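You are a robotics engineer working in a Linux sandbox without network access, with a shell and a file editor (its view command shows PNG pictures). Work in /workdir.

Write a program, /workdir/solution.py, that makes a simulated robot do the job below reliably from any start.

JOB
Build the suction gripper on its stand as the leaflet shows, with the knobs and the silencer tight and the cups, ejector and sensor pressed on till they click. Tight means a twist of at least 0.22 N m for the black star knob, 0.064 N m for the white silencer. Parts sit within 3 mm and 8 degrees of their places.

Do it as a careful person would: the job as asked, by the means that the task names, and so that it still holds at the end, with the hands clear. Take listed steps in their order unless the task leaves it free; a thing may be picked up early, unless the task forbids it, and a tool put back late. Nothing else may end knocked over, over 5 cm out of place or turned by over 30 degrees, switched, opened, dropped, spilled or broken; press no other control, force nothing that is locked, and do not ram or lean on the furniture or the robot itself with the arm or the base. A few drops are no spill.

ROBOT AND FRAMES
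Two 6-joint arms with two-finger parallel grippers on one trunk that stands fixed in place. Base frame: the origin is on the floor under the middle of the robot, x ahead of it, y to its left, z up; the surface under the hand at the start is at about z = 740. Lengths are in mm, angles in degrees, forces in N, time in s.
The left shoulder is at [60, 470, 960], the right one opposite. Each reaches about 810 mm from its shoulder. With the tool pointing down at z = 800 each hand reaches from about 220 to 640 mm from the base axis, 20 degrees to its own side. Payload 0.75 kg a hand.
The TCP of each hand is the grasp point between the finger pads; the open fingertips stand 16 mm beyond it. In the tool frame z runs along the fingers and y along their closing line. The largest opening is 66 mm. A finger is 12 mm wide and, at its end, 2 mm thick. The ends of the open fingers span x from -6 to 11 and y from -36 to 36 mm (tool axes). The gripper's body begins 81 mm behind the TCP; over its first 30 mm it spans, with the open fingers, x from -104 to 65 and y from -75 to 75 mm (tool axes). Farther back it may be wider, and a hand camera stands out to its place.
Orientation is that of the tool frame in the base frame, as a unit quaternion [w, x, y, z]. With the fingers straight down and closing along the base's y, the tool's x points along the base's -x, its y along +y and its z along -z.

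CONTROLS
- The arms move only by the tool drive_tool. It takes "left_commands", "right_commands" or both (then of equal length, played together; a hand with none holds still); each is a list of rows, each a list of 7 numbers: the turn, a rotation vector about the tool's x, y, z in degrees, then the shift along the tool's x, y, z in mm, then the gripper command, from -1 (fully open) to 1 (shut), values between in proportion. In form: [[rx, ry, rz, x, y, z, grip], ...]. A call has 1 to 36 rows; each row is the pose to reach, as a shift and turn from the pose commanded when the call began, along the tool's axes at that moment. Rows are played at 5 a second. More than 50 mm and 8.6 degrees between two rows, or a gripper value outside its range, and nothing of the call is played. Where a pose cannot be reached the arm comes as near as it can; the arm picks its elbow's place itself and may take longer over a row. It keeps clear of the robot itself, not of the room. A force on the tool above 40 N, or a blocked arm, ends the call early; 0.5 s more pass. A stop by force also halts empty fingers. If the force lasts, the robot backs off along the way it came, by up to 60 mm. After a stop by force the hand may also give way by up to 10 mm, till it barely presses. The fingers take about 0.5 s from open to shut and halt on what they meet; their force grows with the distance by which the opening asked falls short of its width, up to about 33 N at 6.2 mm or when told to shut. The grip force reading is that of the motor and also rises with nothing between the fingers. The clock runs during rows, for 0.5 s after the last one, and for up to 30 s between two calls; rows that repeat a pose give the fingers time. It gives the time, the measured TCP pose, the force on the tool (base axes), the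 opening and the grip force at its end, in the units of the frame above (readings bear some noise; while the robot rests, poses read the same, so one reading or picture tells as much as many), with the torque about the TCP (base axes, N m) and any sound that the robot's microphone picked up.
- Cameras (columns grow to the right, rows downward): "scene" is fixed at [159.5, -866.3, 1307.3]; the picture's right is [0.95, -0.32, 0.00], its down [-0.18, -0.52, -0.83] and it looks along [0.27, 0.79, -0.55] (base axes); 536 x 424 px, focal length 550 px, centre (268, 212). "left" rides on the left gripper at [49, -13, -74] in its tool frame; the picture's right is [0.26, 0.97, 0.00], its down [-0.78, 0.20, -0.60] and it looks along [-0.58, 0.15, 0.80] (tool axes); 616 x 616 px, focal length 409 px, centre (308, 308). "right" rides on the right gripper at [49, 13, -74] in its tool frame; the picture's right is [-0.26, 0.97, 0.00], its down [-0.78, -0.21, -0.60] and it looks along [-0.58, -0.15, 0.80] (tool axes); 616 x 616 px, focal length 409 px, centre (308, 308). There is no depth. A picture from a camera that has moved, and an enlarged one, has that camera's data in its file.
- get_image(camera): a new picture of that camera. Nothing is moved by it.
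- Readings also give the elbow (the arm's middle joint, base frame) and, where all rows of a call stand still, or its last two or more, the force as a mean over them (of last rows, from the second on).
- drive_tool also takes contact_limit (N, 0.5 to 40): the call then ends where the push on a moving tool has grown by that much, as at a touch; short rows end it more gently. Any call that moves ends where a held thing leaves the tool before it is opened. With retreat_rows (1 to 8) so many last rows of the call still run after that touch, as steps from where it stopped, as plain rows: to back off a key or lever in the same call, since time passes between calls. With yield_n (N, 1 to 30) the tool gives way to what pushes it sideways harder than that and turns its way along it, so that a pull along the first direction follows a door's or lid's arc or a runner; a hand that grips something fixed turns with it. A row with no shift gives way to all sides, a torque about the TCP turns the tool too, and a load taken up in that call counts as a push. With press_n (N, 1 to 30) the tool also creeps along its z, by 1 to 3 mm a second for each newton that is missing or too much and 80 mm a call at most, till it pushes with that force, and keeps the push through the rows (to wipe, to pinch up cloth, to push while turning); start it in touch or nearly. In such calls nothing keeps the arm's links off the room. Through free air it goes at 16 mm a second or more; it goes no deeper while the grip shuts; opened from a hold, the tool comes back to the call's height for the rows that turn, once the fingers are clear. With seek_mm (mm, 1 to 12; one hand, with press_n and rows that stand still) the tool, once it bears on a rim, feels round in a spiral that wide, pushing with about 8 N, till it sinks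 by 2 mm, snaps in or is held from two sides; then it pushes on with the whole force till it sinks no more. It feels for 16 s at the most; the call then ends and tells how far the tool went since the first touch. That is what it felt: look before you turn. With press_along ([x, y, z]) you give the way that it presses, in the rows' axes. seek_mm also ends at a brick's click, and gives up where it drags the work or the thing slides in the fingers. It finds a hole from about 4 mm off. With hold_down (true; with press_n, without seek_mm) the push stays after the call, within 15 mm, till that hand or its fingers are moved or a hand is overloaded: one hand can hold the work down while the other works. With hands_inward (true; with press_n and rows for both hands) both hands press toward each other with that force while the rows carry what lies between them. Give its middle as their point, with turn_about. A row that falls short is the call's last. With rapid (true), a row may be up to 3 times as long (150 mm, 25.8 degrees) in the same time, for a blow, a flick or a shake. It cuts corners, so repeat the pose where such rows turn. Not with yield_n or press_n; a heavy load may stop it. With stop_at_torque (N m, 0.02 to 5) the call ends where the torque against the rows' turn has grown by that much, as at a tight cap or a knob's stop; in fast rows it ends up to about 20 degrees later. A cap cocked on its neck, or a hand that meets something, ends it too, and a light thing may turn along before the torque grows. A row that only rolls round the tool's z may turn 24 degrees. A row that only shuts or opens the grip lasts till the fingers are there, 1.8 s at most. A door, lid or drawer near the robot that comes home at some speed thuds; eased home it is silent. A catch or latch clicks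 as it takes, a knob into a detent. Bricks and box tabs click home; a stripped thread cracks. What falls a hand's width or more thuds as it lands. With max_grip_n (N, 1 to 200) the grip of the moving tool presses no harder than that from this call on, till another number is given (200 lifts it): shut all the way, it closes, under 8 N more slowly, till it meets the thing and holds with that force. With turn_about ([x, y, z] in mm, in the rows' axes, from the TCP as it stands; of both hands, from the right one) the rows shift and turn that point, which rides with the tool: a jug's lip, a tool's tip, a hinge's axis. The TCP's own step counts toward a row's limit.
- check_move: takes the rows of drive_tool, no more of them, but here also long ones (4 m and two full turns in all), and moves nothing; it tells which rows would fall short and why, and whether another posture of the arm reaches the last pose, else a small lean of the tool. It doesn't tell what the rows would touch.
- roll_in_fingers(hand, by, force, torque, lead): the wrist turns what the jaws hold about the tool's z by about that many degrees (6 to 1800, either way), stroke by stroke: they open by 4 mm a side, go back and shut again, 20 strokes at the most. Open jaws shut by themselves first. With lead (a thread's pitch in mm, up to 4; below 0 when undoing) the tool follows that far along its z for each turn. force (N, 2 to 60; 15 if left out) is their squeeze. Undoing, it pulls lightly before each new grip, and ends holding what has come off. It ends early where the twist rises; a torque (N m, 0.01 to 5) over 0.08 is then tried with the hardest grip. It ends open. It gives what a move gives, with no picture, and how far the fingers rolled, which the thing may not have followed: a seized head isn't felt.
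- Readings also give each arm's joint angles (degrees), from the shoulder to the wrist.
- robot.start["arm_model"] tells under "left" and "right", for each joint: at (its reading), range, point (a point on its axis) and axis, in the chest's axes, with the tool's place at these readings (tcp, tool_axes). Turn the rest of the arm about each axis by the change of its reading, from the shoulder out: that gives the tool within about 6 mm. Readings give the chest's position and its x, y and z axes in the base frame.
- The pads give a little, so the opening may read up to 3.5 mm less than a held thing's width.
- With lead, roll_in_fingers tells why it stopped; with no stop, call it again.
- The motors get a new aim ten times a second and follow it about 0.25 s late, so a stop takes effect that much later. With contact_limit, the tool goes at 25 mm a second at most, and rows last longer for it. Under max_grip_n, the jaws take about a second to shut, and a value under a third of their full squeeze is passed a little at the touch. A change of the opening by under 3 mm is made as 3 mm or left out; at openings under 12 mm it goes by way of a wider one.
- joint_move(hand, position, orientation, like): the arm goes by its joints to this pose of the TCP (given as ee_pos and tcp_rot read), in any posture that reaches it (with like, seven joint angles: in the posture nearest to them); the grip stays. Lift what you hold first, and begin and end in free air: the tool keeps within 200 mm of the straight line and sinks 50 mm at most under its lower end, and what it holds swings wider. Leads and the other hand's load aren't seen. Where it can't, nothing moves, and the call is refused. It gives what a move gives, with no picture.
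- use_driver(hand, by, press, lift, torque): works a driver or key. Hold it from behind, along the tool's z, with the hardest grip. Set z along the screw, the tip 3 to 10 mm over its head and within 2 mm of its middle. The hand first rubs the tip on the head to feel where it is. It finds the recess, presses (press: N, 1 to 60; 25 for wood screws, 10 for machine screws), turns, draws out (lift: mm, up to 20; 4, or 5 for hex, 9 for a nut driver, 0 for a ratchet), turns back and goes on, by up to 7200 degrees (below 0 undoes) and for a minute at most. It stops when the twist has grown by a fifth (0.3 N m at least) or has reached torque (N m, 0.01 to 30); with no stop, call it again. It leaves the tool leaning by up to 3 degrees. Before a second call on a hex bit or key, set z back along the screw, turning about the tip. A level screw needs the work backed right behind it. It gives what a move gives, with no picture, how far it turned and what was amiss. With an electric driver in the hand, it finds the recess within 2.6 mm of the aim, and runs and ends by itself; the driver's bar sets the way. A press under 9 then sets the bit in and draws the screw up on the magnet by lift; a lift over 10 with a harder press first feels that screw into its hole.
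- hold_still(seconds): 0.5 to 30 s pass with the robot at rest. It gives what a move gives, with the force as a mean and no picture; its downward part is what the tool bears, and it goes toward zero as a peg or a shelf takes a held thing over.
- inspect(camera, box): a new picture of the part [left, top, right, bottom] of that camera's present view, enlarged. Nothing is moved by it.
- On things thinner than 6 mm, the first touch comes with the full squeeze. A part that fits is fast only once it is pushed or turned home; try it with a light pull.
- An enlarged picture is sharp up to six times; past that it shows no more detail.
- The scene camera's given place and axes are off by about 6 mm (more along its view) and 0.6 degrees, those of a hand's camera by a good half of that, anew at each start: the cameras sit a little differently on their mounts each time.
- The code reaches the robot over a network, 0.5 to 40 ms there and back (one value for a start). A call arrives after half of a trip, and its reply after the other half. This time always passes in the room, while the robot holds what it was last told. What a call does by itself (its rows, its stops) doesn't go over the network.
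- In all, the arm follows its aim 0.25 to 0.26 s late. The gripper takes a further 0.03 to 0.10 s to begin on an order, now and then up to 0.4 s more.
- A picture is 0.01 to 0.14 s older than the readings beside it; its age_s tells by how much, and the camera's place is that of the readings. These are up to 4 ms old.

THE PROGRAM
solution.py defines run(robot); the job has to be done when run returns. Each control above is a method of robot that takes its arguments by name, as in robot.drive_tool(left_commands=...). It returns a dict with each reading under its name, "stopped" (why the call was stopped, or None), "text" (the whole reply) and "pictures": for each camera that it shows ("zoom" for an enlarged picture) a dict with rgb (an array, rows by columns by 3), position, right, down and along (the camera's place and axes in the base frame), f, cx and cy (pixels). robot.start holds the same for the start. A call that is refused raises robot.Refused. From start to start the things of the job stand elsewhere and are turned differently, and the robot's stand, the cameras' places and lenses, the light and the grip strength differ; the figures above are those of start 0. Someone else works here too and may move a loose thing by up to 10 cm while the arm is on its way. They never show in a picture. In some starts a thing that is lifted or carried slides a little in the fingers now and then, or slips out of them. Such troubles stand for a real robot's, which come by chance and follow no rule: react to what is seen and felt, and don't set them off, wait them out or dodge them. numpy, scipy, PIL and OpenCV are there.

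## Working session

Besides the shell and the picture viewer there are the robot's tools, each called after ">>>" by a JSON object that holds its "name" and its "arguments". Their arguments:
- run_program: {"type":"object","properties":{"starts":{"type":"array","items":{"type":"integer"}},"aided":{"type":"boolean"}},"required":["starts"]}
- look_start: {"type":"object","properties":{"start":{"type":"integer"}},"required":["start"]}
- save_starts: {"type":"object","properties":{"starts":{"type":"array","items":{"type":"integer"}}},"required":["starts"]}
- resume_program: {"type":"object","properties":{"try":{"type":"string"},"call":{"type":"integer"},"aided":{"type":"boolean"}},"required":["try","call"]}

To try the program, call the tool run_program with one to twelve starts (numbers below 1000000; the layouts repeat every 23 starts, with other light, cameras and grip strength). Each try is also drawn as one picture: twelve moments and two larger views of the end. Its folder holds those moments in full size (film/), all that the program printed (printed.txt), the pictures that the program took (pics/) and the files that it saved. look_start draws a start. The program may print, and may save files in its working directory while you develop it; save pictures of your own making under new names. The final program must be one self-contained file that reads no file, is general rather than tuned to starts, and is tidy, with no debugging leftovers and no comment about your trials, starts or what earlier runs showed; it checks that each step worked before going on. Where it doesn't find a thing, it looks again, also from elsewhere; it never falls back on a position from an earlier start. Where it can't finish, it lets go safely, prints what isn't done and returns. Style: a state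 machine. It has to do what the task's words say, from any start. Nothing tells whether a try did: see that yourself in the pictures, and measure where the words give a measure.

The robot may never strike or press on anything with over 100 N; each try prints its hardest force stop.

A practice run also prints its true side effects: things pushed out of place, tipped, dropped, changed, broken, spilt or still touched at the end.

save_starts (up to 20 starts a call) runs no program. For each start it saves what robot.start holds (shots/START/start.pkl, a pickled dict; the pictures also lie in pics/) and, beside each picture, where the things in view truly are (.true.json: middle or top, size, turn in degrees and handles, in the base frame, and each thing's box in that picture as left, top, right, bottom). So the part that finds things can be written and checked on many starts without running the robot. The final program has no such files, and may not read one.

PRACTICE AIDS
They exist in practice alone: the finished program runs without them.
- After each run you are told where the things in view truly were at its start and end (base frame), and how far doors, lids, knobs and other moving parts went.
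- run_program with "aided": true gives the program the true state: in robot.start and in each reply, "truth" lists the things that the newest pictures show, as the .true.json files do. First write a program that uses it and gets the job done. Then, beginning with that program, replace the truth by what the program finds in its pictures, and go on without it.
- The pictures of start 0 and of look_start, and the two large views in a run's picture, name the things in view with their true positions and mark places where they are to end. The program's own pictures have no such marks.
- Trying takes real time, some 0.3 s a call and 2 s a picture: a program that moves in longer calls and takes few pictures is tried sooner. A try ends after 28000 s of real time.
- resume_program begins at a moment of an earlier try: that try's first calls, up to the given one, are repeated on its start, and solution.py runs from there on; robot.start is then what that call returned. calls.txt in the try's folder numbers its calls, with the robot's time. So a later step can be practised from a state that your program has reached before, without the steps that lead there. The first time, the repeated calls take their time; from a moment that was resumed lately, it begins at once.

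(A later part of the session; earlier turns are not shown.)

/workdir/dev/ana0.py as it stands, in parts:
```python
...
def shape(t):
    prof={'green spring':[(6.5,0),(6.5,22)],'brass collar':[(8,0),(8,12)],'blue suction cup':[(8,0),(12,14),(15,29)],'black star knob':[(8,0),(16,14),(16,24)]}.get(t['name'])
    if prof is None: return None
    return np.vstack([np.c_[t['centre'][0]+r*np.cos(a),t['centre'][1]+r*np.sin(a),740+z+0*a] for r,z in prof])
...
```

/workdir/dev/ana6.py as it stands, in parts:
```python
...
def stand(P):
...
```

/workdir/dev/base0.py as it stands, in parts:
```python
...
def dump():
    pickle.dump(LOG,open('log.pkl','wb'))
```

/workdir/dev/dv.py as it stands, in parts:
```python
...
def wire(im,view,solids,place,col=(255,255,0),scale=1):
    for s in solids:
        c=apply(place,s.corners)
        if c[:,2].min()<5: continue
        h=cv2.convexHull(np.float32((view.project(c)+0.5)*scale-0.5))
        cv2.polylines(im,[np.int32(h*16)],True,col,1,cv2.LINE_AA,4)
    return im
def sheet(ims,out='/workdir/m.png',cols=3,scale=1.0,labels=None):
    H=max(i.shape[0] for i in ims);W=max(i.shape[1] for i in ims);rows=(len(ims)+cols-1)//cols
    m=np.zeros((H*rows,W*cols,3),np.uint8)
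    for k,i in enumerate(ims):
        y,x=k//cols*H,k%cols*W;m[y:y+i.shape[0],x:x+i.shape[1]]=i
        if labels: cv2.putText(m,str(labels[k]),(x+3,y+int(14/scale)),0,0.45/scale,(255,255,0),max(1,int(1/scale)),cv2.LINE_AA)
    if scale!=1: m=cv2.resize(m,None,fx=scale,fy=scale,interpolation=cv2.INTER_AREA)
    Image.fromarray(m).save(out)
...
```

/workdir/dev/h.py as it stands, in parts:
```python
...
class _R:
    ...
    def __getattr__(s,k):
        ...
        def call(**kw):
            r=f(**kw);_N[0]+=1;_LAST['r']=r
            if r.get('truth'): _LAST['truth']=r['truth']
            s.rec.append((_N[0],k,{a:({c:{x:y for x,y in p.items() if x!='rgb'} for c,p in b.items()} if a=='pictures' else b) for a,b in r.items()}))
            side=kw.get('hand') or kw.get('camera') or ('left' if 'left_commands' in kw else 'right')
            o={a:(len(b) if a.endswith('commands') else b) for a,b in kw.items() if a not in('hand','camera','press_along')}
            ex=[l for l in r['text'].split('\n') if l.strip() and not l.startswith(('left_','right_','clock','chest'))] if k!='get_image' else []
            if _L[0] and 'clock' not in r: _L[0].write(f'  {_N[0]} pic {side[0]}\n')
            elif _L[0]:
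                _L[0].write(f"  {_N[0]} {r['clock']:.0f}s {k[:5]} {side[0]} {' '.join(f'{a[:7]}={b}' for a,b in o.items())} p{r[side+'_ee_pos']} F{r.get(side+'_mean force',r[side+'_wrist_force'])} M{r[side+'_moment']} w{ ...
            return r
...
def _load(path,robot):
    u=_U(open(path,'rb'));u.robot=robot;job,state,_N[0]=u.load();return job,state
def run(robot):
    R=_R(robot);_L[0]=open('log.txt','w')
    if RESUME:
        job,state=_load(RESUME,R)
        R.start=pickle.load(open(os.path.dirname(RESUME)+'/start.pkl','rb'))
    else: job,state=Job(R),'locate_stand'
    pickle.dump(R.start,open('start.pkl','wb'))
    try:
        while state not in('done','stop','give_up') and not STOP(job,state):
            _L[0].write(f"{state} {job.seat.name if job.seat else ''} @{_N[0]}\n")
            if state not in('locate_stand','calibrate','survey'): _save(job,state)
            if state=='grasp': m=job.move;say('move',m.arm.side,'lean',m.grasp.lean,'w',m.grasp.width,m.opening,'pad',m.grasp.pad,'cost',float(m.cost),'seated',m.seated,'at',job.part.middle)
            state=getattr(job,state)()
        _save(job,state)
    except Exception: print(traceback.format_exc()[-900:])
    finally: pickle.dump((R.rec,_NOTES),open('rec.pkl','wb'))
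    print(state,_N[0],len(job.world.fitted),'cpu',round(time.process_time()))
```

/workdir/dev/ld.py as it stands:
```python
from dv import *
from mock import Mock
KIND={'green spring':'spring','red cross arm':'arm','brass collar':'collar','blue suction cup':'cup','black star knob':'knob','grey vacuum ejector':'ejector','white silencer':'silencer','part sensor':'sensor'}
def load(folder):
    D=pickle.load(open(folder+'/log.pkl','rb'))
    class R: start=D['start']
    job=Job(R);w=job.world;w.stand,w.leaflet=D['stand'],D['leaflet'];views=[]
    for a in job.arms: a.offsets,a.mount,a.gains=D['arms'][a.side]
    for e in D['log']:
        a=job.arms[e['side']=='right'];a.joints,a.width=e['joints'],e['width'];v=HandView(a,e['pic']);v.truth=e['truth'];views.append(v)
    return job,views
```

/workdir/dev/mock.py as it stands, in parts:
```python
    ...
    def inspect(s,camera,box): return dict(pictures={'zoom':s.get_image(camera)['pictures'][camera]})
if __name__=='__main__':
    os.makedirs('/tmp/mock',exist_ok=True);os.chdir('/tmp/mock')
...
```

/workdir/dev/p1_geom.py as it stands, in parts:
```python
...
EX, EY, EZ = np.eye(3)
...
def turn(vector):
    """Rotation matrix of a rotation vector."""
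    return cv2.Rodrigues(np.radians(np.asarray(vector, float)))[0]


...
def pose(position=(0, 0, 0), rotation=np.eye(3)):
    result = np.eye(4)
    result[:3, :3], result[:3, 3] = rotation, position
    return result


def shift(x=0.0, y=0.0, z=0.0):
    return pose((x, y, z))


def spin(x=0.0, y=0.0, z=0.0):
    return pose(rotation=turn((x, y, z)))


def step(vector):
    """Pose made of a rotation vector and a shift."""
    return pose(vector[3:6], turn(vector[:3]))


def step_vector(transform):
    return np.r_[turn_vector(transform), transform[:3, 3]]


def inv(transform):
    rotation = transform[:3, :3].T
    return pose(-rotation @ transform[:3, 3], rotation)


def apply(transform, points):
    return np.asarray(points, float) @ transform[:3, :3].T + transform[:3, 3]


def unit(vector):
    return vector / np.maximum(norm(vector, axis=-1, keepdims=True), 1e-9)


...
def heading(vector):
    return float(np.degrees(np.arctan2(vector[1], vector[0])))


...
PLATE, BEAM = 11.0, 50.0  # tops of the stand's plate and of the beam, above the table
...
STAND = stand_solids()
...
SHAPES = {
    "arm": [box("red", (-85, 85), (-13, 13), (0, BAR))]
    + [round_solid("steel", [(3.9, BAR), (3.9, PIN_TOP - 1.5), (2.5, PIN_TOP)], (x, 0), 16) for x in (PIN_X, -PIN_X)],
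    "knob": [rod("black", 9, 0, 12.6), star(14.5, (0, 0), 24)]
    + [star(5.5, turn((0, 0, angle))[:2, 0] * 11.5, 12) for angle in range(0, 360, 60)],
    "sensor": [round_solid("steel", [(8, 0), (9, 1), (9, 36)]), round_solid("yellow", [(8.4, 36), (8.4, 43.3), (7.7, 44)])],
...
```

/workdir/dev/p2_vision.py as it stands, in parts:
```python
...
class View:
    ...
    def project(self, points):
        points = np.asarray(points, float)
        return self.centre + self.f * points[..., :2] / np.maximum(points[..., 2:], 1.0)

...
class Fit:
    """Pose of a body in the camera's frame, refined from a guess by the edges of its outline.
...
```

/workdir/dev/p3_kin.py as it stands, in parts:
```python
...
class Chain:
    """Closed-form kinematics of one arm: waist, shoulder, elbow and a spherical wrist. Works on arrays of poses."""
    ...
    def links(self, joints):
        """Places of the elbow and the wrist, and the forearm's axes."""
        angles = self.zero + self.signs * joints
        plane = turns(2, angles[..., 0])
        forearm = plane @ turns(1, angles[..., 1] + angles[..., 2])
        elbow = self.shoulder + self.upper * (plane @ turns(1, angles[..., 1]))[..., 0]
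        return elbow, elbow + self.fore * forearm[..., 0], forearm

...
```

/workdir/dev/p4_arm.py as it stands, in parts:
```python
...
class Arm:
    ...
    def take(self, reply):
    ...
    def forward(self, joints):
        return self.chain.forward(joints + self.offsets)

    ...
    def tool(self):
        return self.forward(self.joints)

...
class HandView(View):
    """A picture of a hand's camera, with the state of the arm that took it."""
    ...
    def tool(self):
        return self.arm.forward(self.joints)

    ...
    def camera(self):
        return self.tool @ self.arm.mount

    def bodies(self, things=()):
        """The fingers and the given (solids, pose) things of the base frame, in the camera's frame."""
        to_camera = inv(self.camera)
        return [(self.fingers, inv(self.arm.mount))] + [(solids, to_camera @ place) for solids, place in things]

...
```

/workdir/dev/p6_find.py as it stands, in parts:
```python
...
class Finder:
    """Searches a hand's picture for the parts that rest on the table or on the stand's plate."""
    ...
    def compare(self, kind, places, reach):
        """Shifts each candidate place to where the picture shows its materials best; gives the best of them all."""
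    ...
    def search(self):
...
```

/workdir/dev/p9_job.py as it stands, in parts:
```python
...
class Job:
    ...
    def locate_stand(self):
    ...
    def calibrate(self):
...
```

View /workdir/runs/018_start0/film.png

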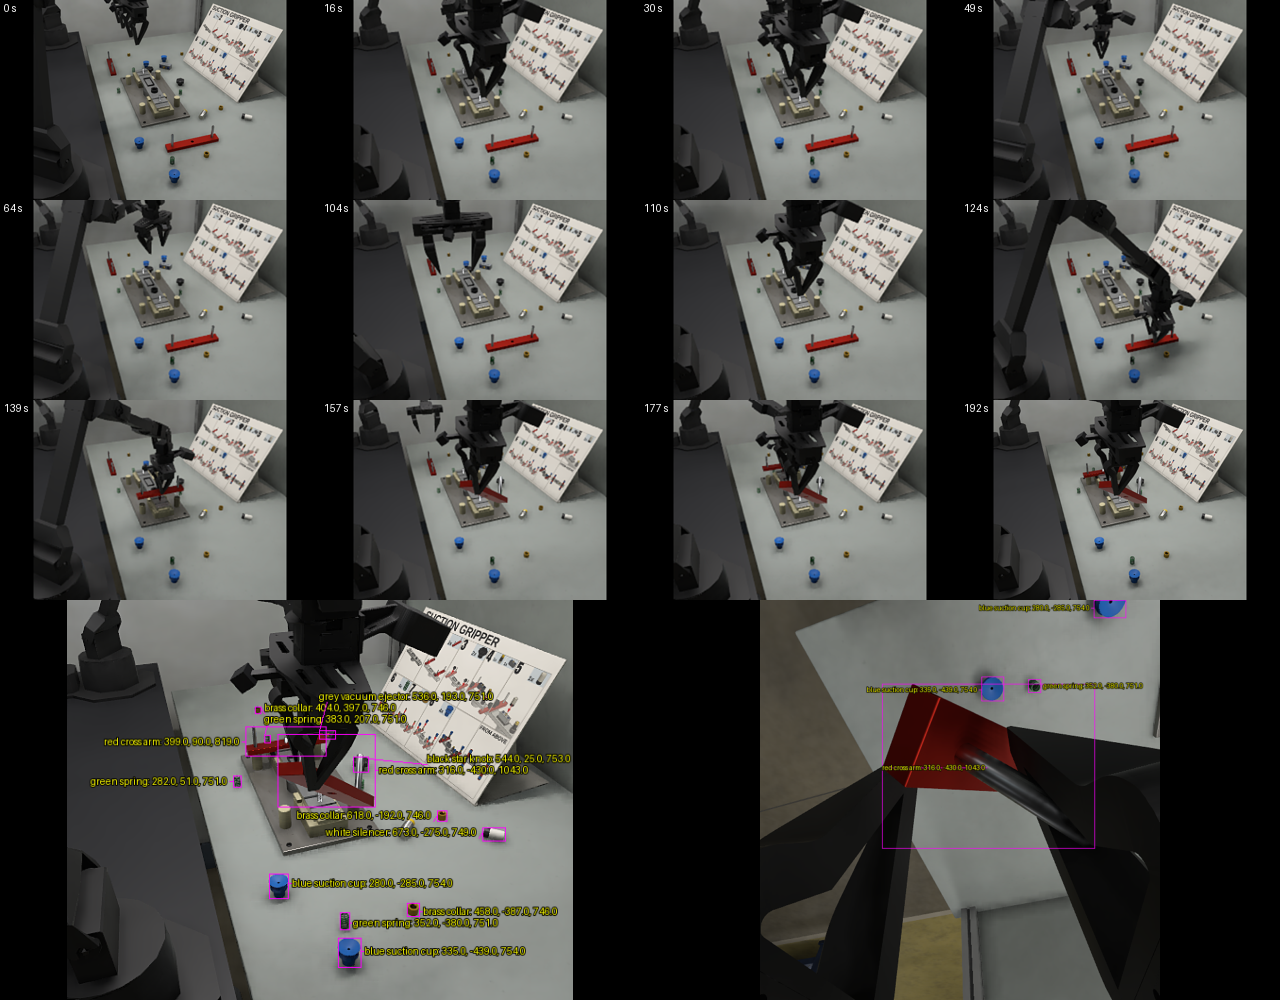

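```bash
cd /workdir && ls runs/018_start0/pics | tail -22 | tr '\n' ' '; cat > dev/vn.py <<'E'
"""vn.py RUN call[:x0,y0,x1,y1] ...  -> m.png with the fits' marks"""
import sys,pickle,glob,cv2,numpy as np
from PIL import Image
run=sys.argv[1];run=run if '/' in run else sorted(glob.glob(f'/workdir/runs/{run}*'))[0]
rec,notes=pickle.load(open(run+'/rec.pkl','rb'))
first=rec[0][0]-1
def pic(n):
    fs=sorted(f for f in glob.glob(run+'/pics/*.png') if not f.split('/')[-1].startswith('000'))
    have=[(c,k) for c,_,r in rec for k in r.get('pictures',{})]
    fs=fs[len(fs)-len(have):]
    return np.array(Image.open(fs[[c for c,k in have].index(n)]).convert('RGB'))
if __name__=='__main__':
    S=420;ims=[]
    for a in sys.argv[2:]:
        if a.startswith('s='): S=int(a[2:]);continue
        n,_,b=a.partition(':');raw=n.endswith('r');n=int(n.rstrip('r'));im=pic(n);x0,y0,x1,y1=map(int,b.split(',')) if b else (0,0,616,616)
        k=S/max(x1-x0,y1-y0);im=cv2.resize(im[y0:y1,x0:x1],None,fx=k,fy=k,interpolation=cv2.INTER_AREA if k<1 else cv2.INTER_CUBIC)
        for c,tag,pts,good in notes:
            if c==n and not raw:
                for u,g in zip(pts,good): cv2.circle(im,tuple(np.int32(((u-(x0,y0)+.5)*k-.5)*16)),10,((0,255,255) if tag=='load' else (0,255,0)) if g else (255,0,255),-1,cv2.LINE_AA,4)
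        cv2.putText(im,str(n),(3,14),0,.5,(255,255,0),1,cv2.LINE_AA);m=np.zeros((S,S,3),np.uint8);m[:im.shape[0],:im.shape[1]]=im[:S,:S];ims.append(m)
    cols=min(len(ims),max(1,1300//S));ims+=[0*ims[0]]*(-len(ims)%cols)
    Image.fromarray(np.vstack([np.hstack(ims[i:i+cols]) for i in range(0,len(ims),cols)])).save('/workdir/m.png')
E
python3 dev/vn.py 018 s=600 55 74 80 84
```

```text
051_left.json 051_left.png 053_left.json 053_left.png 057_right.json 057_right.png 059_right.json 059_right.png 069_right.json 069_right.png 076_right.json 076_right.png 083_left.json 083_left.png 085_left.json 085_left.png 092_left.json 092_left.png 099_left.json 099_left.png 104_left.json 104_left.png 
```

View /workdir/m.png

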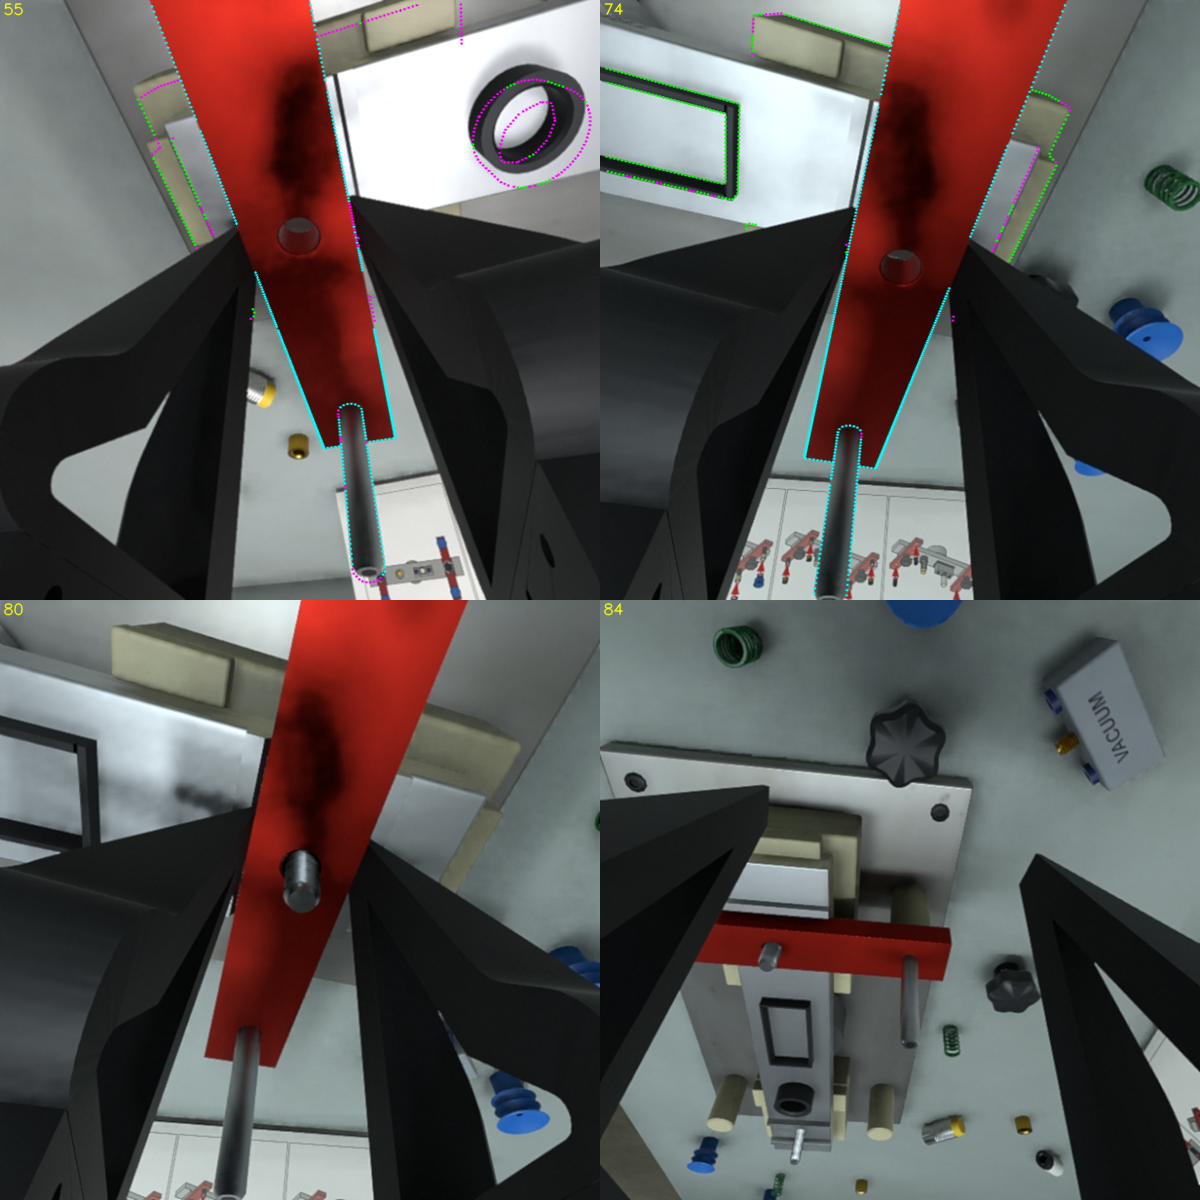

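```bash
cd /workdir && cat > dev/rp.py <<'E'
"""offline replay of a recorded run"""
from dv import *
exec(compile(open(os.path.dirname(os.path.abspath(__file__))+'/h.py').read(),'h.py','exec'))
np.set_printoptions(precision=2,suppress=True,linewidth=170)
def folder(run): return run if '/' in run else sorted(glob.glob(f'/workdir/runs/{run}*'))[0]
class Replay:
    class Refused(Exception): pass
    def __init__(s,run):
        s.dir=folder(run);s.start=pickle.load(open(s.dir+'/start.pkl','rb'));s.rec={n:(k,r) for n,k,r in pickle.load(open(s.dir+'/rec.pkl','rb'))[0]};s.n=0
        fs=sorted(f for f in glob.glob(s.dir+'/pics/*.png') if not f.split('/')[-1].startswith('000'))
        have=[(n,c) for n,(_,r) in s.rec.items() for c in r.get('pictures',{})];s.files=dict(zip(have,fs[len(fs)-len(have):]))
    def reply(s,n):
        r=dict(s.rec[n][1]);r['pictures']={c:dict(p,rgb=np.array(Image.open(s.files[n,c]).convert('RGB'))) for c,p in r.get('pictures',{}).items()};return r
    def __getattr__(s,k):
        def call(**kw):
            s.n+=1;assert s.rec[s.n][0]==k,(s.n,k,s.rec[s.n][0]);return s.reply(s.n)
        return call
    def job(s,n,state='*'):
        """the job at the last checkpoint at or before call n"""
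        fs=glob.glob(s.dir+f'/ck_*_{state}.pkl');f=max((f for f in fs if int(f.split('ck_')[1].split('_')[0])<=n),key=lambda f:(int(f.split('ck_')[1].split('_')[0]),os.path.getmtime(f)))
        job,s.state=_load(f,s);s.n=_N[0];return job
    def view(s,job,n):
        side=list(s.rec[n][1]['pictures'])[0];arm=job.arms[side=='right']
        m=max(k for k in s.rec if k<n and 'clock' in s.rec[k][1]);arm.take(s.rec[m][1]);v=HandView(arm,s.reply(n)['pictures'][side]);v.truth=s.rec[n][1].get('truth');return v
E
cat > dev/t21.py <<'E'
from rp import *
R=Replay(sys.argv[1]);job=Job(R);job.locate_stand();job.calibrate();w=job.world
print(step_vector(w.stand))
for a in job.arms: print(a.side,a.offsets,step_vector(inv(a.given_mount)@a.mount),a.mount[:3,3])
for v,f in w.sights: print(v.arm.side,v.joints.round(),round(f.support,2),f.count,step_vector(inv(v.camera@f.place@shift(z=BEAM))@w.stand@shift(z=BEAM)))
for n in (55,74,80,84):
    v=R.view(job,n);j=R.job(n);ld=j.arms[v.arm.side=='right'].load
    held=[] if ld is None else [(SHAPES[ld.kind],v.tool@ld.place)]
    f=Fit(v,STAND,inv(v.camera)@w.stand,[1,1,1,6,6,6],v.bodies(held),(24,16,10,6,4,2),shift(z=BEAM))
    print(n,v.joints.round(),round(f.support,2),f.count,step_vector(inv(v.camera@f.place@shift(z=BEAM))@w.stand@shift(z=BEAM)))
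E
cd dev && python3 t21.py 018
```

```text
[  0.     0.     1.22 402.47 -18.18 740.  ]
left [-1.4   0.18 -0.57  2.26  1.8   0.91] [ 0.07  0.27 -0.32 -0.89 -1.16  0.55] [ 48.34 -13.37 -72.74]
right [ 0.39  0.11 -0.05 -0.24 -1.56 -2.5 ] [-0.37 -0.12 -0.16 -1.45  1.98 -0.31] [ 47.47  11.94 -75.28]
left [ 54.  33.  41.  -0. 100.  -1.] 0.95 436 [-0.19  0.15  0.05  0.61  0.48 -0.16]
left [ 53.  34.  55.  -2.  78. -74.] 0.92 481 [ 0.01  0.46 -0.05 -0.84  0.32 -0.09]
left [ 40.  44.  45.  21.  91. -19.] 0.86 467 [-0.2   0.21 -0.14 -0.58  0.21 -0.32]
left [55. 22. 87. -2. 49. -3.] 0.97 522 [-0.14  0.19 -0.09  0.   -0.88 -0.29]
left [ 71.  41.  47. -25.  91.  13.] 0.96 384 [-0.34  0.43 -0.18 -0.95 -1.72  0.11]
left [59. 40. 48. -2. 85. 70.] 0.95 578 [ 0.02 -0.18 -0.02  2.09  1.26  0.78]
left [55. 21. 56. -2. 94. -3.] 0.96 406 [-0.03  0.04  0.19  0.64  0.39 -0.55]
right [ 51.  34.  42.  -0. 104.  -2.] 0.95 428 [ 0.11  0.04 -0.02 -0.5   0.1  -0.  ]
right [54. 43. 46.  0. 92. 75.] 0.97 584 [ 0.04 -0.39  0.05  1.24 -0.67  0.02]
right [ 66.  46.  41. -21. 100.  14.] 0.92 454 [ 0.43 -0.35  0.1   0.32 -0.23 -0.24]
right [50. 18. 94.  2. 51. -0.] 0.95 528 [0.28 0.14 0.17 0.39 0.32 0.02]
right [ 37.  48.  39.  22. 100. -11.] 0.92 486 [-0.14  0.08  0.08  0.07  0.29 -0.17]
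right [ 49.  38.  50.   1.  87. -71.] 0.93 478 [-0.18  0.42 -0.09 -1.34 -1.09 -0.09]
right [ 51.  30.  43.   0. 107.   0.] 0.96 417 [ 0.13  0.07 -0.01 -0.19  0.27  0.11]
55 [44. 34. 82. -0. 66. 46.] 0.9 232 [-0.   -0.3   0.06  3.1   0.74  2.99]
74 [49. 39. 74. -2. 66. 48.] 0.89 281 [ 0.93  0.25 -0.06  0.22 -0.08  0.38]
80 [49. 41. 77. -2. 60. 48.] 0.85 223 [-0.02  0.08 -0.2  -0.71  0.08  0.44]
84 [ 38.  32.  81.  -2.  66. -63.] 0.8 377 [ 0.03  0.61 -0.1  -2.79 -0.39 -0.59]
```

```bash
cd /workdir/dev && cat > t22.py <<'E'
from rp import *
R=Replay('018');ims=[]
for n in (55,74,80,84):
    j=R.job(n);v=R.view(j,n);w=j.world;ld=v.arm.load
    held=[] if ld is None else [(SHAPES[ld.kind],v.tool@ld.place)]
    f=Fit(v,STAND,inv(v.camera)@w.stand,[.3,.3,.5,6,6,6],v.bodies(held+[p.body for p in w.fitted.values()]),(24,16,10,6,4,2),shift(z=BEAM))
    print(n,round(f.support,2),f.count,round(f.error,2),step_vector(inv(v.camera@f.place@shift(z=BEAM))@w.stand@shift(z=BEAM)))
    im=cv2.resize(v.rgb,None,fx=2,fy=2,interpolation=cv2.INTER_CUBIC)
    for s in STAND:
        if len(s.corners)==8:
            c=apply(f.place,s.corners)
            if c[:,2].min()<10: continue
            P=(v.project(c)+.5)*2-.5
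            for a,b in((1,3),(3,7),(7,5),(5,1)): cv2.line(im,tuple(np.int32(P[a]*16)),tuple(np.int32(P[b]*16)),(0,255,255),1,cv2.LINE_AA,4)
    ims.append(im[:600] if n<84 else im[300:900])
sheet(ims[:3],cols=1)
E
python3 t22.py
```

```text
55 0.89 231 0.4 [-0.03 -0.17  0.11  3.08  0.76  2.9 ]
74 0.83 260 0.44 [ 0.12 -0.04 -0.16 -0.18  0.24  2.26]
80 0.85 224 0.39 [-0.01  0.05 -0.18 -0.71  0.08  0.45]
84 0.86 318 0.45 [-0.01  0.39 -0.05 -2.8  -0.33 -0.52]
```

View /workdir/m.png

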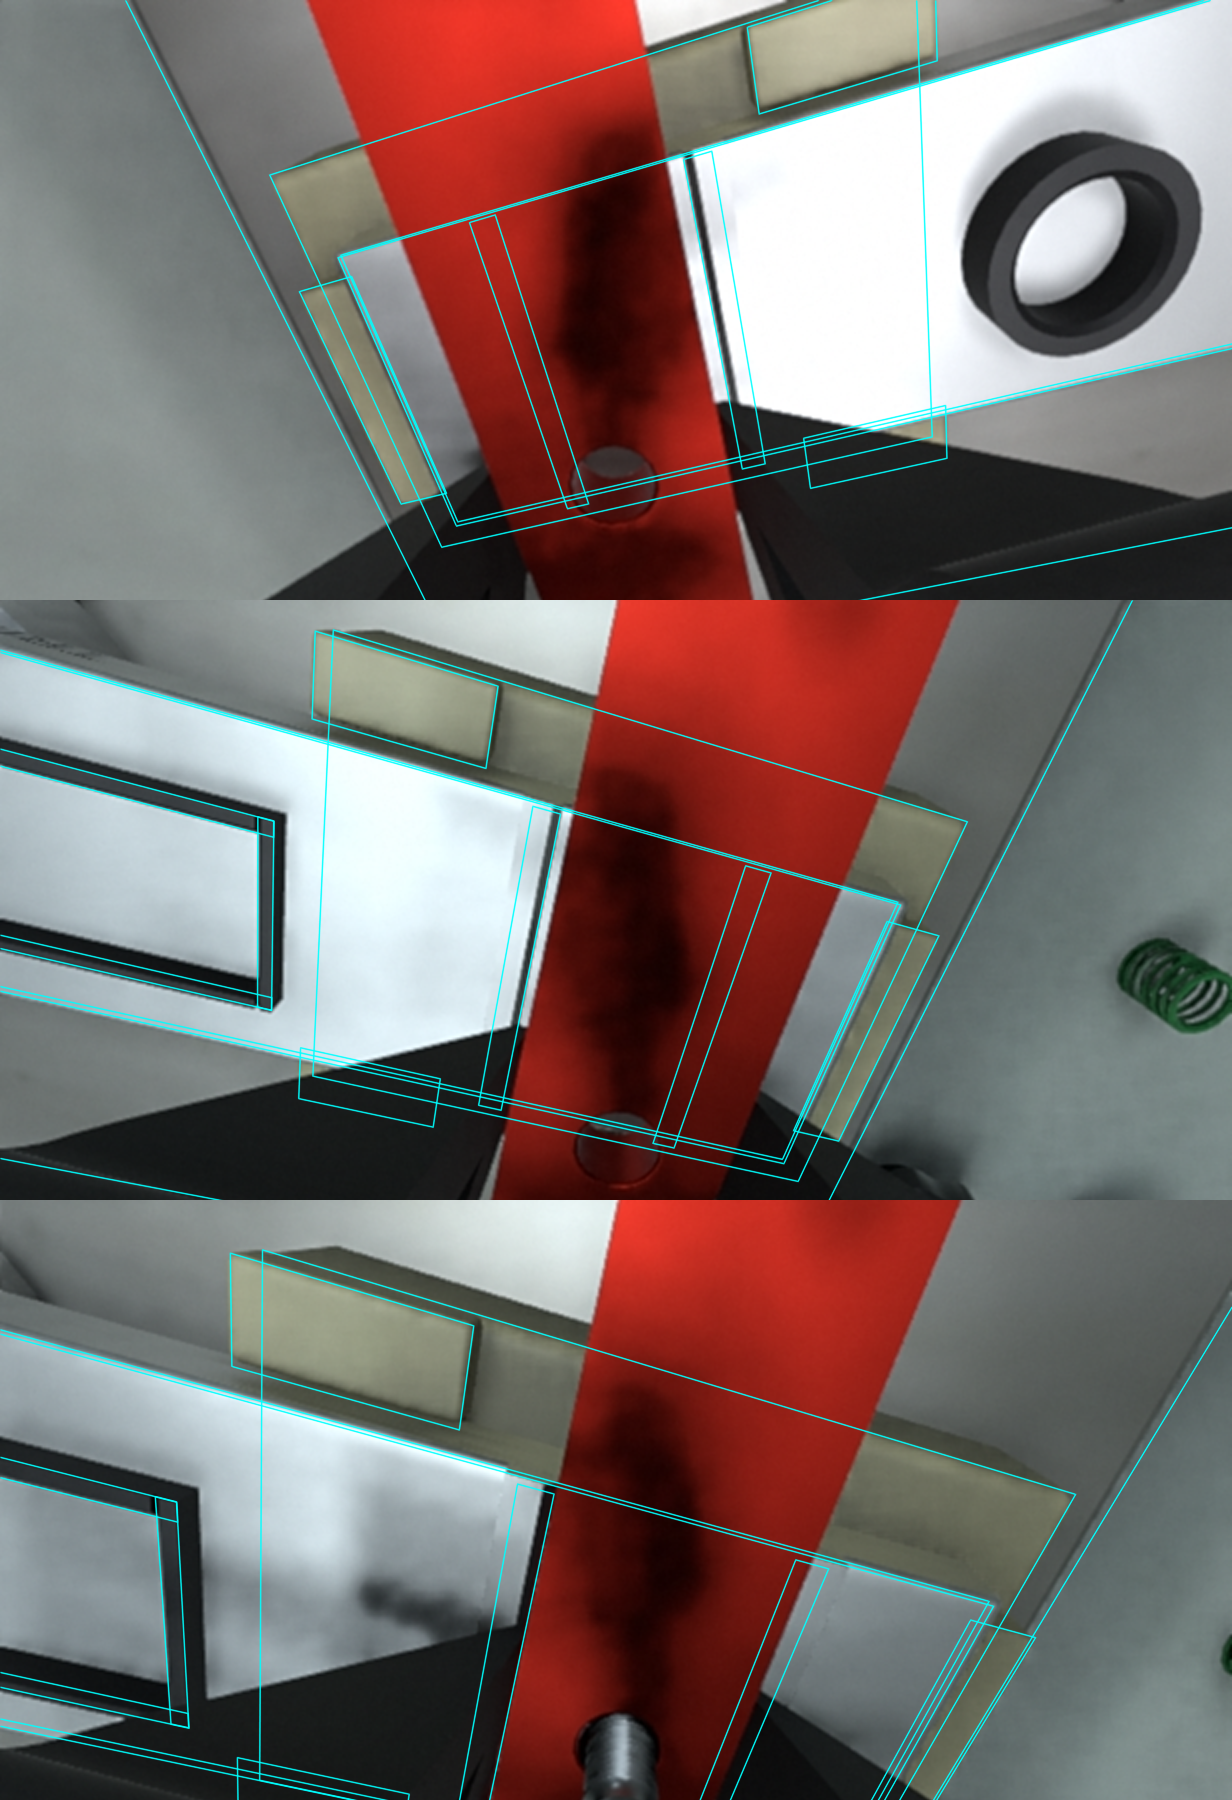

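```bash
cd /workdir/dev && cat > t23.py <<'E'
from rp import *
import ld
data=[]
def pack(job,views):
    w=job.world;out={}
    for v in views:
        f=Fit(v,STAND,inv(v.camera)@w.stand,[2,2,2,8,8,8],v.bodies([] if v.arm.load is None else [(SHAPES[v.arm.load.kind],v.tool@v.arm.load.place)]),(16,10,6,4,3,2),shift(z=BEAM))
        if f.support>.75 and f.count>150: out.setdefault(v.arm.side,[]).append((v.joints,f.place,f.information))
    return dict(stand=w.stand,s=out,arms={a.side:(a.chain,a.offsets,a.mount,a.given_mount) for a in job.arms})
for f in sorted(glob.glob('../runs/01[56]_start*')):
    job,V=ld.load(f);d=pack(job,V);d['arms']={k:(vars(c),o,m,g) for k,(c,o,m,g) in d['arms'].items()};data.append(d);print(f,{k:len(x) for k,x in d['s'].items()})
R=Replay('018');job=R.job(42);V=[]
for n,(k,r) in R.rec.items():
    if k=='get_image':
        j=R.job(max(n,42));v=R.view(j,n);V.append(v)
d=pack(job,V);d['arms']={k:(vars(c),o,m,g) for k,(c,o,m,g) in d['arms'].items()};data.append(d);print({k:len(x) for k,x in d['s'].items()})
pickle.dump(data,open('cal.pkl','wb'))
E
python3 t23.py; cat > t24.py <<'E'
from dv import *
data=pickle.load(open('cal.pkl','rb'));beam=shift(z=BEAM)
def solve(d,mount,sag,show=False):
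    arms=[]
    for side,(cv,o,m,g) in d['arms'].items():
        c=Chain.__new__(Chain);vars(c).update(cv);S=d['s'][side]
        W=[np.linalg.inv(np.linalg.cholesky(np.linalg.inv(i)+np.diag(np.square([.08,.08,.08,.4,.4,.4])))) for _,_,i in S]
        arms.append((c,m,np.array([s[0] for s in S]),[s[1] for s in S],W))
    def miss(x):
        st=d['stand']@pose((*x[:2],0),turn(x[2]*EZ));out=[]
        for (c,m,q,F,W),p in zip(arms,x[3:].reshape(2,-1)):
            e,wr,fa=c.links(q);T=c.forward(q);rad=unit((wr-c.shoulder)*(1,1,0));r=lambda a,b:((a-b)*rad).sum(1)/300
            hand=T[:,:3,3]-80*T[:,:3,2]
            dq=np.zeros_like(q)+p[:6];dq[:,1]+=p[12]*(0.5*r(e,c.shoulder)+r(hand,c.shoulder))/1.5*sag;dq[:,2]+=p[13]*r(hand,e)*sag;dq[:,4]+=p[14]*r(hand,wr)*3*sag
            C=c.forward(q+dq)@m@step(p[6:12]*mount)
            out+=[(step_vector(inv(cam@f@beam)@st@beam),w) for cam,f,w in zip(C,F,W)]
        return out
    sig=np.r_[100,100,100,np.tile([3]*6+[.4]*3+[1.5]*3+[1]*3,2)]
    r=least_squares(lambda x:np.concatenate([w@m for m,w in miss(x)]+[x/sig]),np.zeros(33),loss='soft_l1',f_scale=2,xtol=1e-4)
    M=np.array([m for m,_ in miss(r.x)])
    return r.x,np.sqrt((M**2).mean(0)),r.cost,heading((d['stand']@spin(z=r.x[2]))[:3,0])
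for d in data[::2]+data[-1:]:
    for mount,sag in((0,0),(1,0),(1,1)):
        x,rms,c,yaw=solve(d,mount,sag);p=x[3:].reshape(2,-1);print(mount,sag,rms,round(c),round(yaw,1),p[:,6:12].ravel().round(1) if mount and not sag else p[:,12:].ravel() if sag else '')
E
python3 t24.py
```

```text
../runs/015_start1 {'left': 9, 'right': 8}
../runs/015_start19 {'left': 10, 'right': 7}
../runs/016_start10 {'left': 8, 'right': 8}
../runs/016_start14 {'left': 8, 'right': 9}
../runs/016_start16 {'left': 8, 'right': 9}
../runs/016_start17 {'left': 9, 'right': 8}
../runs/016_start3 {'left': 8, 'right': 8}
../runs/016_start5 {'left': 8, 'right': 8}
../runs/016_start7 {'left': 7, 'right': 8}
{'left': 11, 'right': 10}
0 0 [0.1  0.26 0.07 0.42 0.51 0.37] 39 0.1 
1 0 [0.12 0.18 0.04 0.24 0.36 0.26] 22 -0.1 [ 0.  -0.   0.   0.1 -0.3  0.9 -0.1 -0.2 -0.1  1.1 -1.2  1.3]
1 1 [0.11 0.19 0.04 0.25 0.33 0.2 ] 21 -0.1 [-0.06 -0.31  0.12  0.1   0.31 -0.09]
0 0 [0.17 0.4  0.12 0.66 0.43 0.44] 68 0.4 
1 0 [0.15 0.24 0.09 0.37 0.25 0.34] 35 0.3 [-0.  -0.2 -0.3  1.  -0.3  1.5 -0.3 -0.  -0.2  1.  -1.  -0.1]
1 1 [0.12 0.24 0.08 0.31 0.27 0.33] 28 0.3 [-0.44 -0.03 -0.06  0.16  0.07  0.31]
0 0 [0.17 0.3  0.07 0.93 0.69 0.42] 82 0.2 
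1 0 [0.12 0.16 0.06 0.37 0.36 0.3 ] 31 0.2 [-0.3 -0.4 -0.3  0.7 -1.1  0.8 -0.2  0.1  0.1  0.5 -0.7  0.9]
1 1 [0.12 0.17 0.06 0.37 0.32 0.29] 30 0.2 [ 0.13  0.03 -0.02  0.1  -0.15  0.15]
0 0 [0.13 0.16 0.1  0.87 0.61 0.44] 63 -0.7 
1 0 [0.09 0.09 0.06 0.2  0.41 0.32] 18 -0.8 [ 0.  -0.1 -0.1 -0.1 -0.2  2.5 -0.1  0.1  0.1  0.4 -0.7  1.2]
1 1 [0.07 0.12 0.05 0.2  0.39 0.29] 15 -0.7 [-0.2  -0.16 -0.17 -0.03 -0.11  0.06]
0 0 [0.16 0.25 0.05 0.52 0.53 0.43] 46 0.7 
1 0 [0.15 0.18 0.04 0.23 0.38 0.34] 28 0.8 [-0.2 -0.1 -0.  -0.6 -1.1 -0.1 -0.1  0.  -0.   0.2 -0.5  1.4]
1 1 [0.14 0.17 0.04 0.22 0.36 0.24] 25 0.7 [-0.24 -0.17  0.21 -0.16  0.13  0.04]
0 0 [0.29 0.29 0.11 0.88 0.79 0.74] 130 0.7 
1 0 [0.28 0.19 0.1  0.63 0.56 0.73] 88 0.6 [-0.1 -0.3 -0.3  0.9  0.4  0.1 -0.2  0.2  0.1  0.2 -0.3 -0.2]
1 1 [0.27 0.19 0.1  0.53 0.57 0.67] 81 0.6 [-0.19  0.25 -0.58  0.2   0.27  0.12]
```

```bash
cd /workdir/dev && cat > t25.py <<'E'
exec(open('t24.py').read().split('for d in data')[0].replace('    M=np.array','    global MM;MM=M=np.array'))
d=data[-1];x,*_=solve(d,1,0)
for q,m in zip([s[0] for k in d['arms'] for s in d['s'][k]],MM): print(q.round(),m)
E
python3 t25.py
```

```text
[ 54.  33.  41.  -0. 100.  -1.] [-0.21  0.05 -0.    0.55  1.05 -0.29]
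[ 53.  34.  55.  -2.  78. -74.] [-0.44  0.12 -0.02  0.18 -0.34  0.09]
[ 40.  44.  45.  21.  91. -19.] [-0.07  0.08 -0.17 -0.36  0.81 -0.53]
[55. 22. 87. -2. 49. -3.] [-0.27  0.19  0.05 -0.04 -0.72 -0.09]
[ 71.  41.  47. -25.  91.  13.] [-0.54  0.3  -0.22 -1.98 -1.21 -0.55]
[59. 40. 48. -2. 85. 70.] [-0.12  0.16 -0.06  0.31  0.85  0.41]
[55. 21. 56. -2. 94. -3.] [-0.09 -0.04  0.15  0.87  0.91 -0.4 ]
[ 39.  -6. 123.  -3.  61. -54.] [-0.22  0.05 -0.03 -0.01 -0.1  -0.54]
[49. 39. 74. -2. 66. 48.] [ 0.97  0.42  0.02  0.7  -0.47 -0.11]
[49. 41. 77. -2. 60. 48.] [-0.08  0.22 -0.12 -0.13 -0.25  0.16]
[ 38.  32.  81.  -2.  66. -63.] [-0.16  0.18 -0.05 -0.31 -0.36 -0.77]
[ 51.  34.  42.  -0. 104.  -2.] [-0.01 -0.06  0.03 -0.62  0.02 -0.04]
[54. 43. 46.  0. 92. 75.] [ 0.11 -0.14  0.09 -0.04 -0.18 -0.01]
[ 66.  46.  41. -21. 100.  14.] [ 0.06 -0.16  0.1   0.24 -0.34 -0.15]
[50. 18. 94.  2. 51. -0.] [-0.   -0.16  0.05  0.2  -0.24 -0.13]
[ 37.  48.  39.  22. 100. -11.] [ 0.01 -0.22  0.03  0.18  0.42 -0.27]
[ 49.  38.  50.   1.  87. -71.] [-0.09  0.04 -0.09 -0.39 -0.26 -0.02]
[ 51.  30.  43.   0. 107.   0.] [-0.   -0.04  0.04 -0.57  0.28 -0.01]
[ 24. -24. 112.   0.  93. -58.] [ 0.07 -0.11 -0.18  0.74 -0.16  0.04]
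[44. 34. 82. -0. 66. 46.] [-0.03 -0.16  0.04  0.76  0.29  2.99]
[44. 35. 83.  0. 61. 45.] [-0.01  0.36 -0.06 -0.51 -0.36 -0.35]
```

```bash
cd /workdir/dev && cat > t26.py <<'E'
from rp import *
R=Replay('018');job=R.job(42)
for n,(k,r) in R.rec.items():
    if k=='get_image' and n>25:
        v=R.view(job,n);p=r['pictures'][v.arm.side]
        print(n,[ (k,r[k]) for k in r if k not in('pictures','truth','text')],[(k,p[k]) for k in p if 'age' in k],v.joints-v.arm.joints,(v.tool-v.arm.tool)[:3,3])
print(R.rec[55][1]['text'])
E
python3 t26.py | cut -c1-220
```

```text
27 [('stopped', None), ('taken', '')] [('age_s', 0.114)] [-0.05  0.29 -0.48 -0.01  0.22  0.06] [ 0.86 -0.08 -0.32]
29 [('stopped', None), ('taken', '')] [('age_s', 0.097)] [-0.01  0.35 -0.6   0.11  0.27 -0.12] [ 0.48  1.08 -0.07]
31 [('stopped', None), ('taken', '')] [('age_s', 0.106)] [-0.05  0.11 -0.18 -0.01 -0.01  0.01] [ 0.75  0.18 -0.03]
33 [('stopped', None), ('taken', '')] [('age_s', 0.125)] [-0.04 -0.08  0.14 -0.01 -0.14 -0.03] [-0.15 -0.29 -0.29]
35 [('stopped', None), ('taken', '')] [('age_s', 0.102)] [ 0.01 -0.03  0.03 -0.05 -0.05 -0.1 ] [ 0.04 -0.1   0.  ]
37 [('stopped', None), ('taken', '')] [('age_s', 0.12)] [-0.03  0.16 -0.14  0.05 -0.03 -0.17] [0.78 0.4  0.05]
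40 [('stopped', None), ('taken', '')] [('age_s', 0.127)] [ 0.03  0.05 -0.16 -0.04  0.14  0.03] [ 0.11 -0.1   0.54]
42 [('stopped', None), ('taken', '')] [('age_s', 0.114)] [ 0.13 -0.03 -0.05 -0.01  0.12  0.12] [-0.29 -0.51  0.41]
45 [('stopped', None), ('taken', '')] [('age_s', 0.126)] [-0.02 -0.03  0.04 -0.06  0.   -0.04] [-0.07 -0.38  0.02]
47 [('stopped', None), ('taken', '')] [('age_s', 0.11)] [ 0.04 -0.03  0.11 -0.07 -0.08  0.06] [-0.4  -0.07 -0.18]
55 [('stopped', None), ('taken', '')] [('age_s', 0.122)] [ 0.   -0.03  0.13 -0.   -0.13 -0.01] [-0.19 -0.16 -0.34]
61 [('stopped', None), ('taken', '')] [('age_s', 0.106)] [ 0.02 -0.06  0.14 -0.08 -0.15  0.  ] [-0.07 -0.17 -0.11]
66 [('stopped', None), ('taken', '')] [('age_s', 0.114)] [-0.23 -0.08  0.02  0.05  0.1  -0.19] [0.28 1.1  0.3 ]
68 [('stopped', None), ('taken', '')] [('age_s', 0.112)] [-0.22 -0.01 -0.01  0.3   0.08 -0.4 ] [0.19 0.54 0.1 ]
74 [('stopped', None), ('taken', '')] [('age_s', 0.117)] [ 0.   -0.06  0.02  0.05 -0.08 -0.03] [ 0.08 -0.32  0.42]
80 [('stopped', None), ('taken', '')] [('age_s', 0.111)] [ 0.02  0.01 -0.04  0.08  0.07 -0.03] [-0.34 -0.27  0.12]
84 [('stopped', None), ('taken', '')] [('age_s', 0.1)] [-0.16 -0.16  0.2   0.14 -0.08 -0.21] [0.09 1.1  0.36]
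taken
```

```bash
cd /workdir/dev && cat > t27.py <<'E'
from rp import *
R=Replay('018');job=R.job(82,'approach');v=R.view(job,84);w=job.world
print(job.part.middle,[t for t in v.truth if 'knob' in t['name']])
F=Finder(v,w)
ref=Finder.refine
def refine(s,p):
    r=ref(s,p);print('  ',p.kind,p.rest,p.middle,round(p.merit),round(p.match,2),round(p.shown,2),round(p.support,2));return r
Finder.refine=refine
for p in F.search(): print(p.kind,p.middle,p.support)
p=job.part;q=F.compare('knob',[p.place],10);q.rest=0;F=Finder(v,w);F.refine(q)
im=wire(cv2.resize(v.rgb,None,fx=4,fy=4,interpolation=cv2.INTER_CUBIC),v,SHAPES['knob'],inv(v.camera)@q.place,scale=4)[300:900,950:1550]
sheet([im,cv2.resize(v.rgb[75:225,237:387],None,fx=4,fy=4,interpolation=cv2.INTER_CUBIC)],cols=2,scale=.7)
E
python3 t27.py | cut -c1-420
```

```text
[452.32 180.81 753.24] [{'name': 'black star knob', 'centre': [454.0, 178.0, 753.0], 'size': [34.0, 34.0, 26.0], 'yaw': 115.0, 'tilt': 0, 'foot_top_z': [740.0, 766.0]}]
   cup 0 [453.41 239.76 754.47] 1165 0.55 0.27 1.0
   cup 1 [456.88 239.72 753.16] 1214 0.72 0.25 0.35
   cup 2 [455.74 238.09 754.58] 1488 0.95 0.27 0.83
   ejector 1 [537.78 198.15 750.37] 5362 0.41 1.0 0.67
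   knob 0 [549.35  28.5  753.19] 1936 0.93 1.0 0.56
   knob 1 [548.16  33.54 757.22] 1990 0.92 1.0 0.64
   knob 2 [551.61  24.75 753.26] 1799 0.92 1.0 0.44
   knob 0 [450.11 101.68 763.99] 952 0.62 0.46 0.36
   knob 1 [455.25 102.21 768.09] 994 0.62 0.49 0.38
   knob 2 [450.01  95.3  764.03] 971 0.63 0.49 0.61
   silencer 1 [456.1   97.54 760.07] 813 0.86 0.41 0.26
   spring 0 [383.37 209.13 750.59] 1588 0.79 1.0 0.94
   spring 0 [522.32 -45.6  750.86] 418 0.7 1.0 0.9
   spring 1 [524.66 -53.88 746.66] 422 0.85 1.0 0.92
ejector [537.78 198.15 750.37] 0.6736842105263158
knob [549.35  28.5  753.19] 0.5614035087719298
spring [383.37 209.13 750.59] 0.94
spring [522.32 -45.6  750.86] 0.9
   knob 0 [455.43 180.68 753.39] 1284 0.25 1.0 0.66
```

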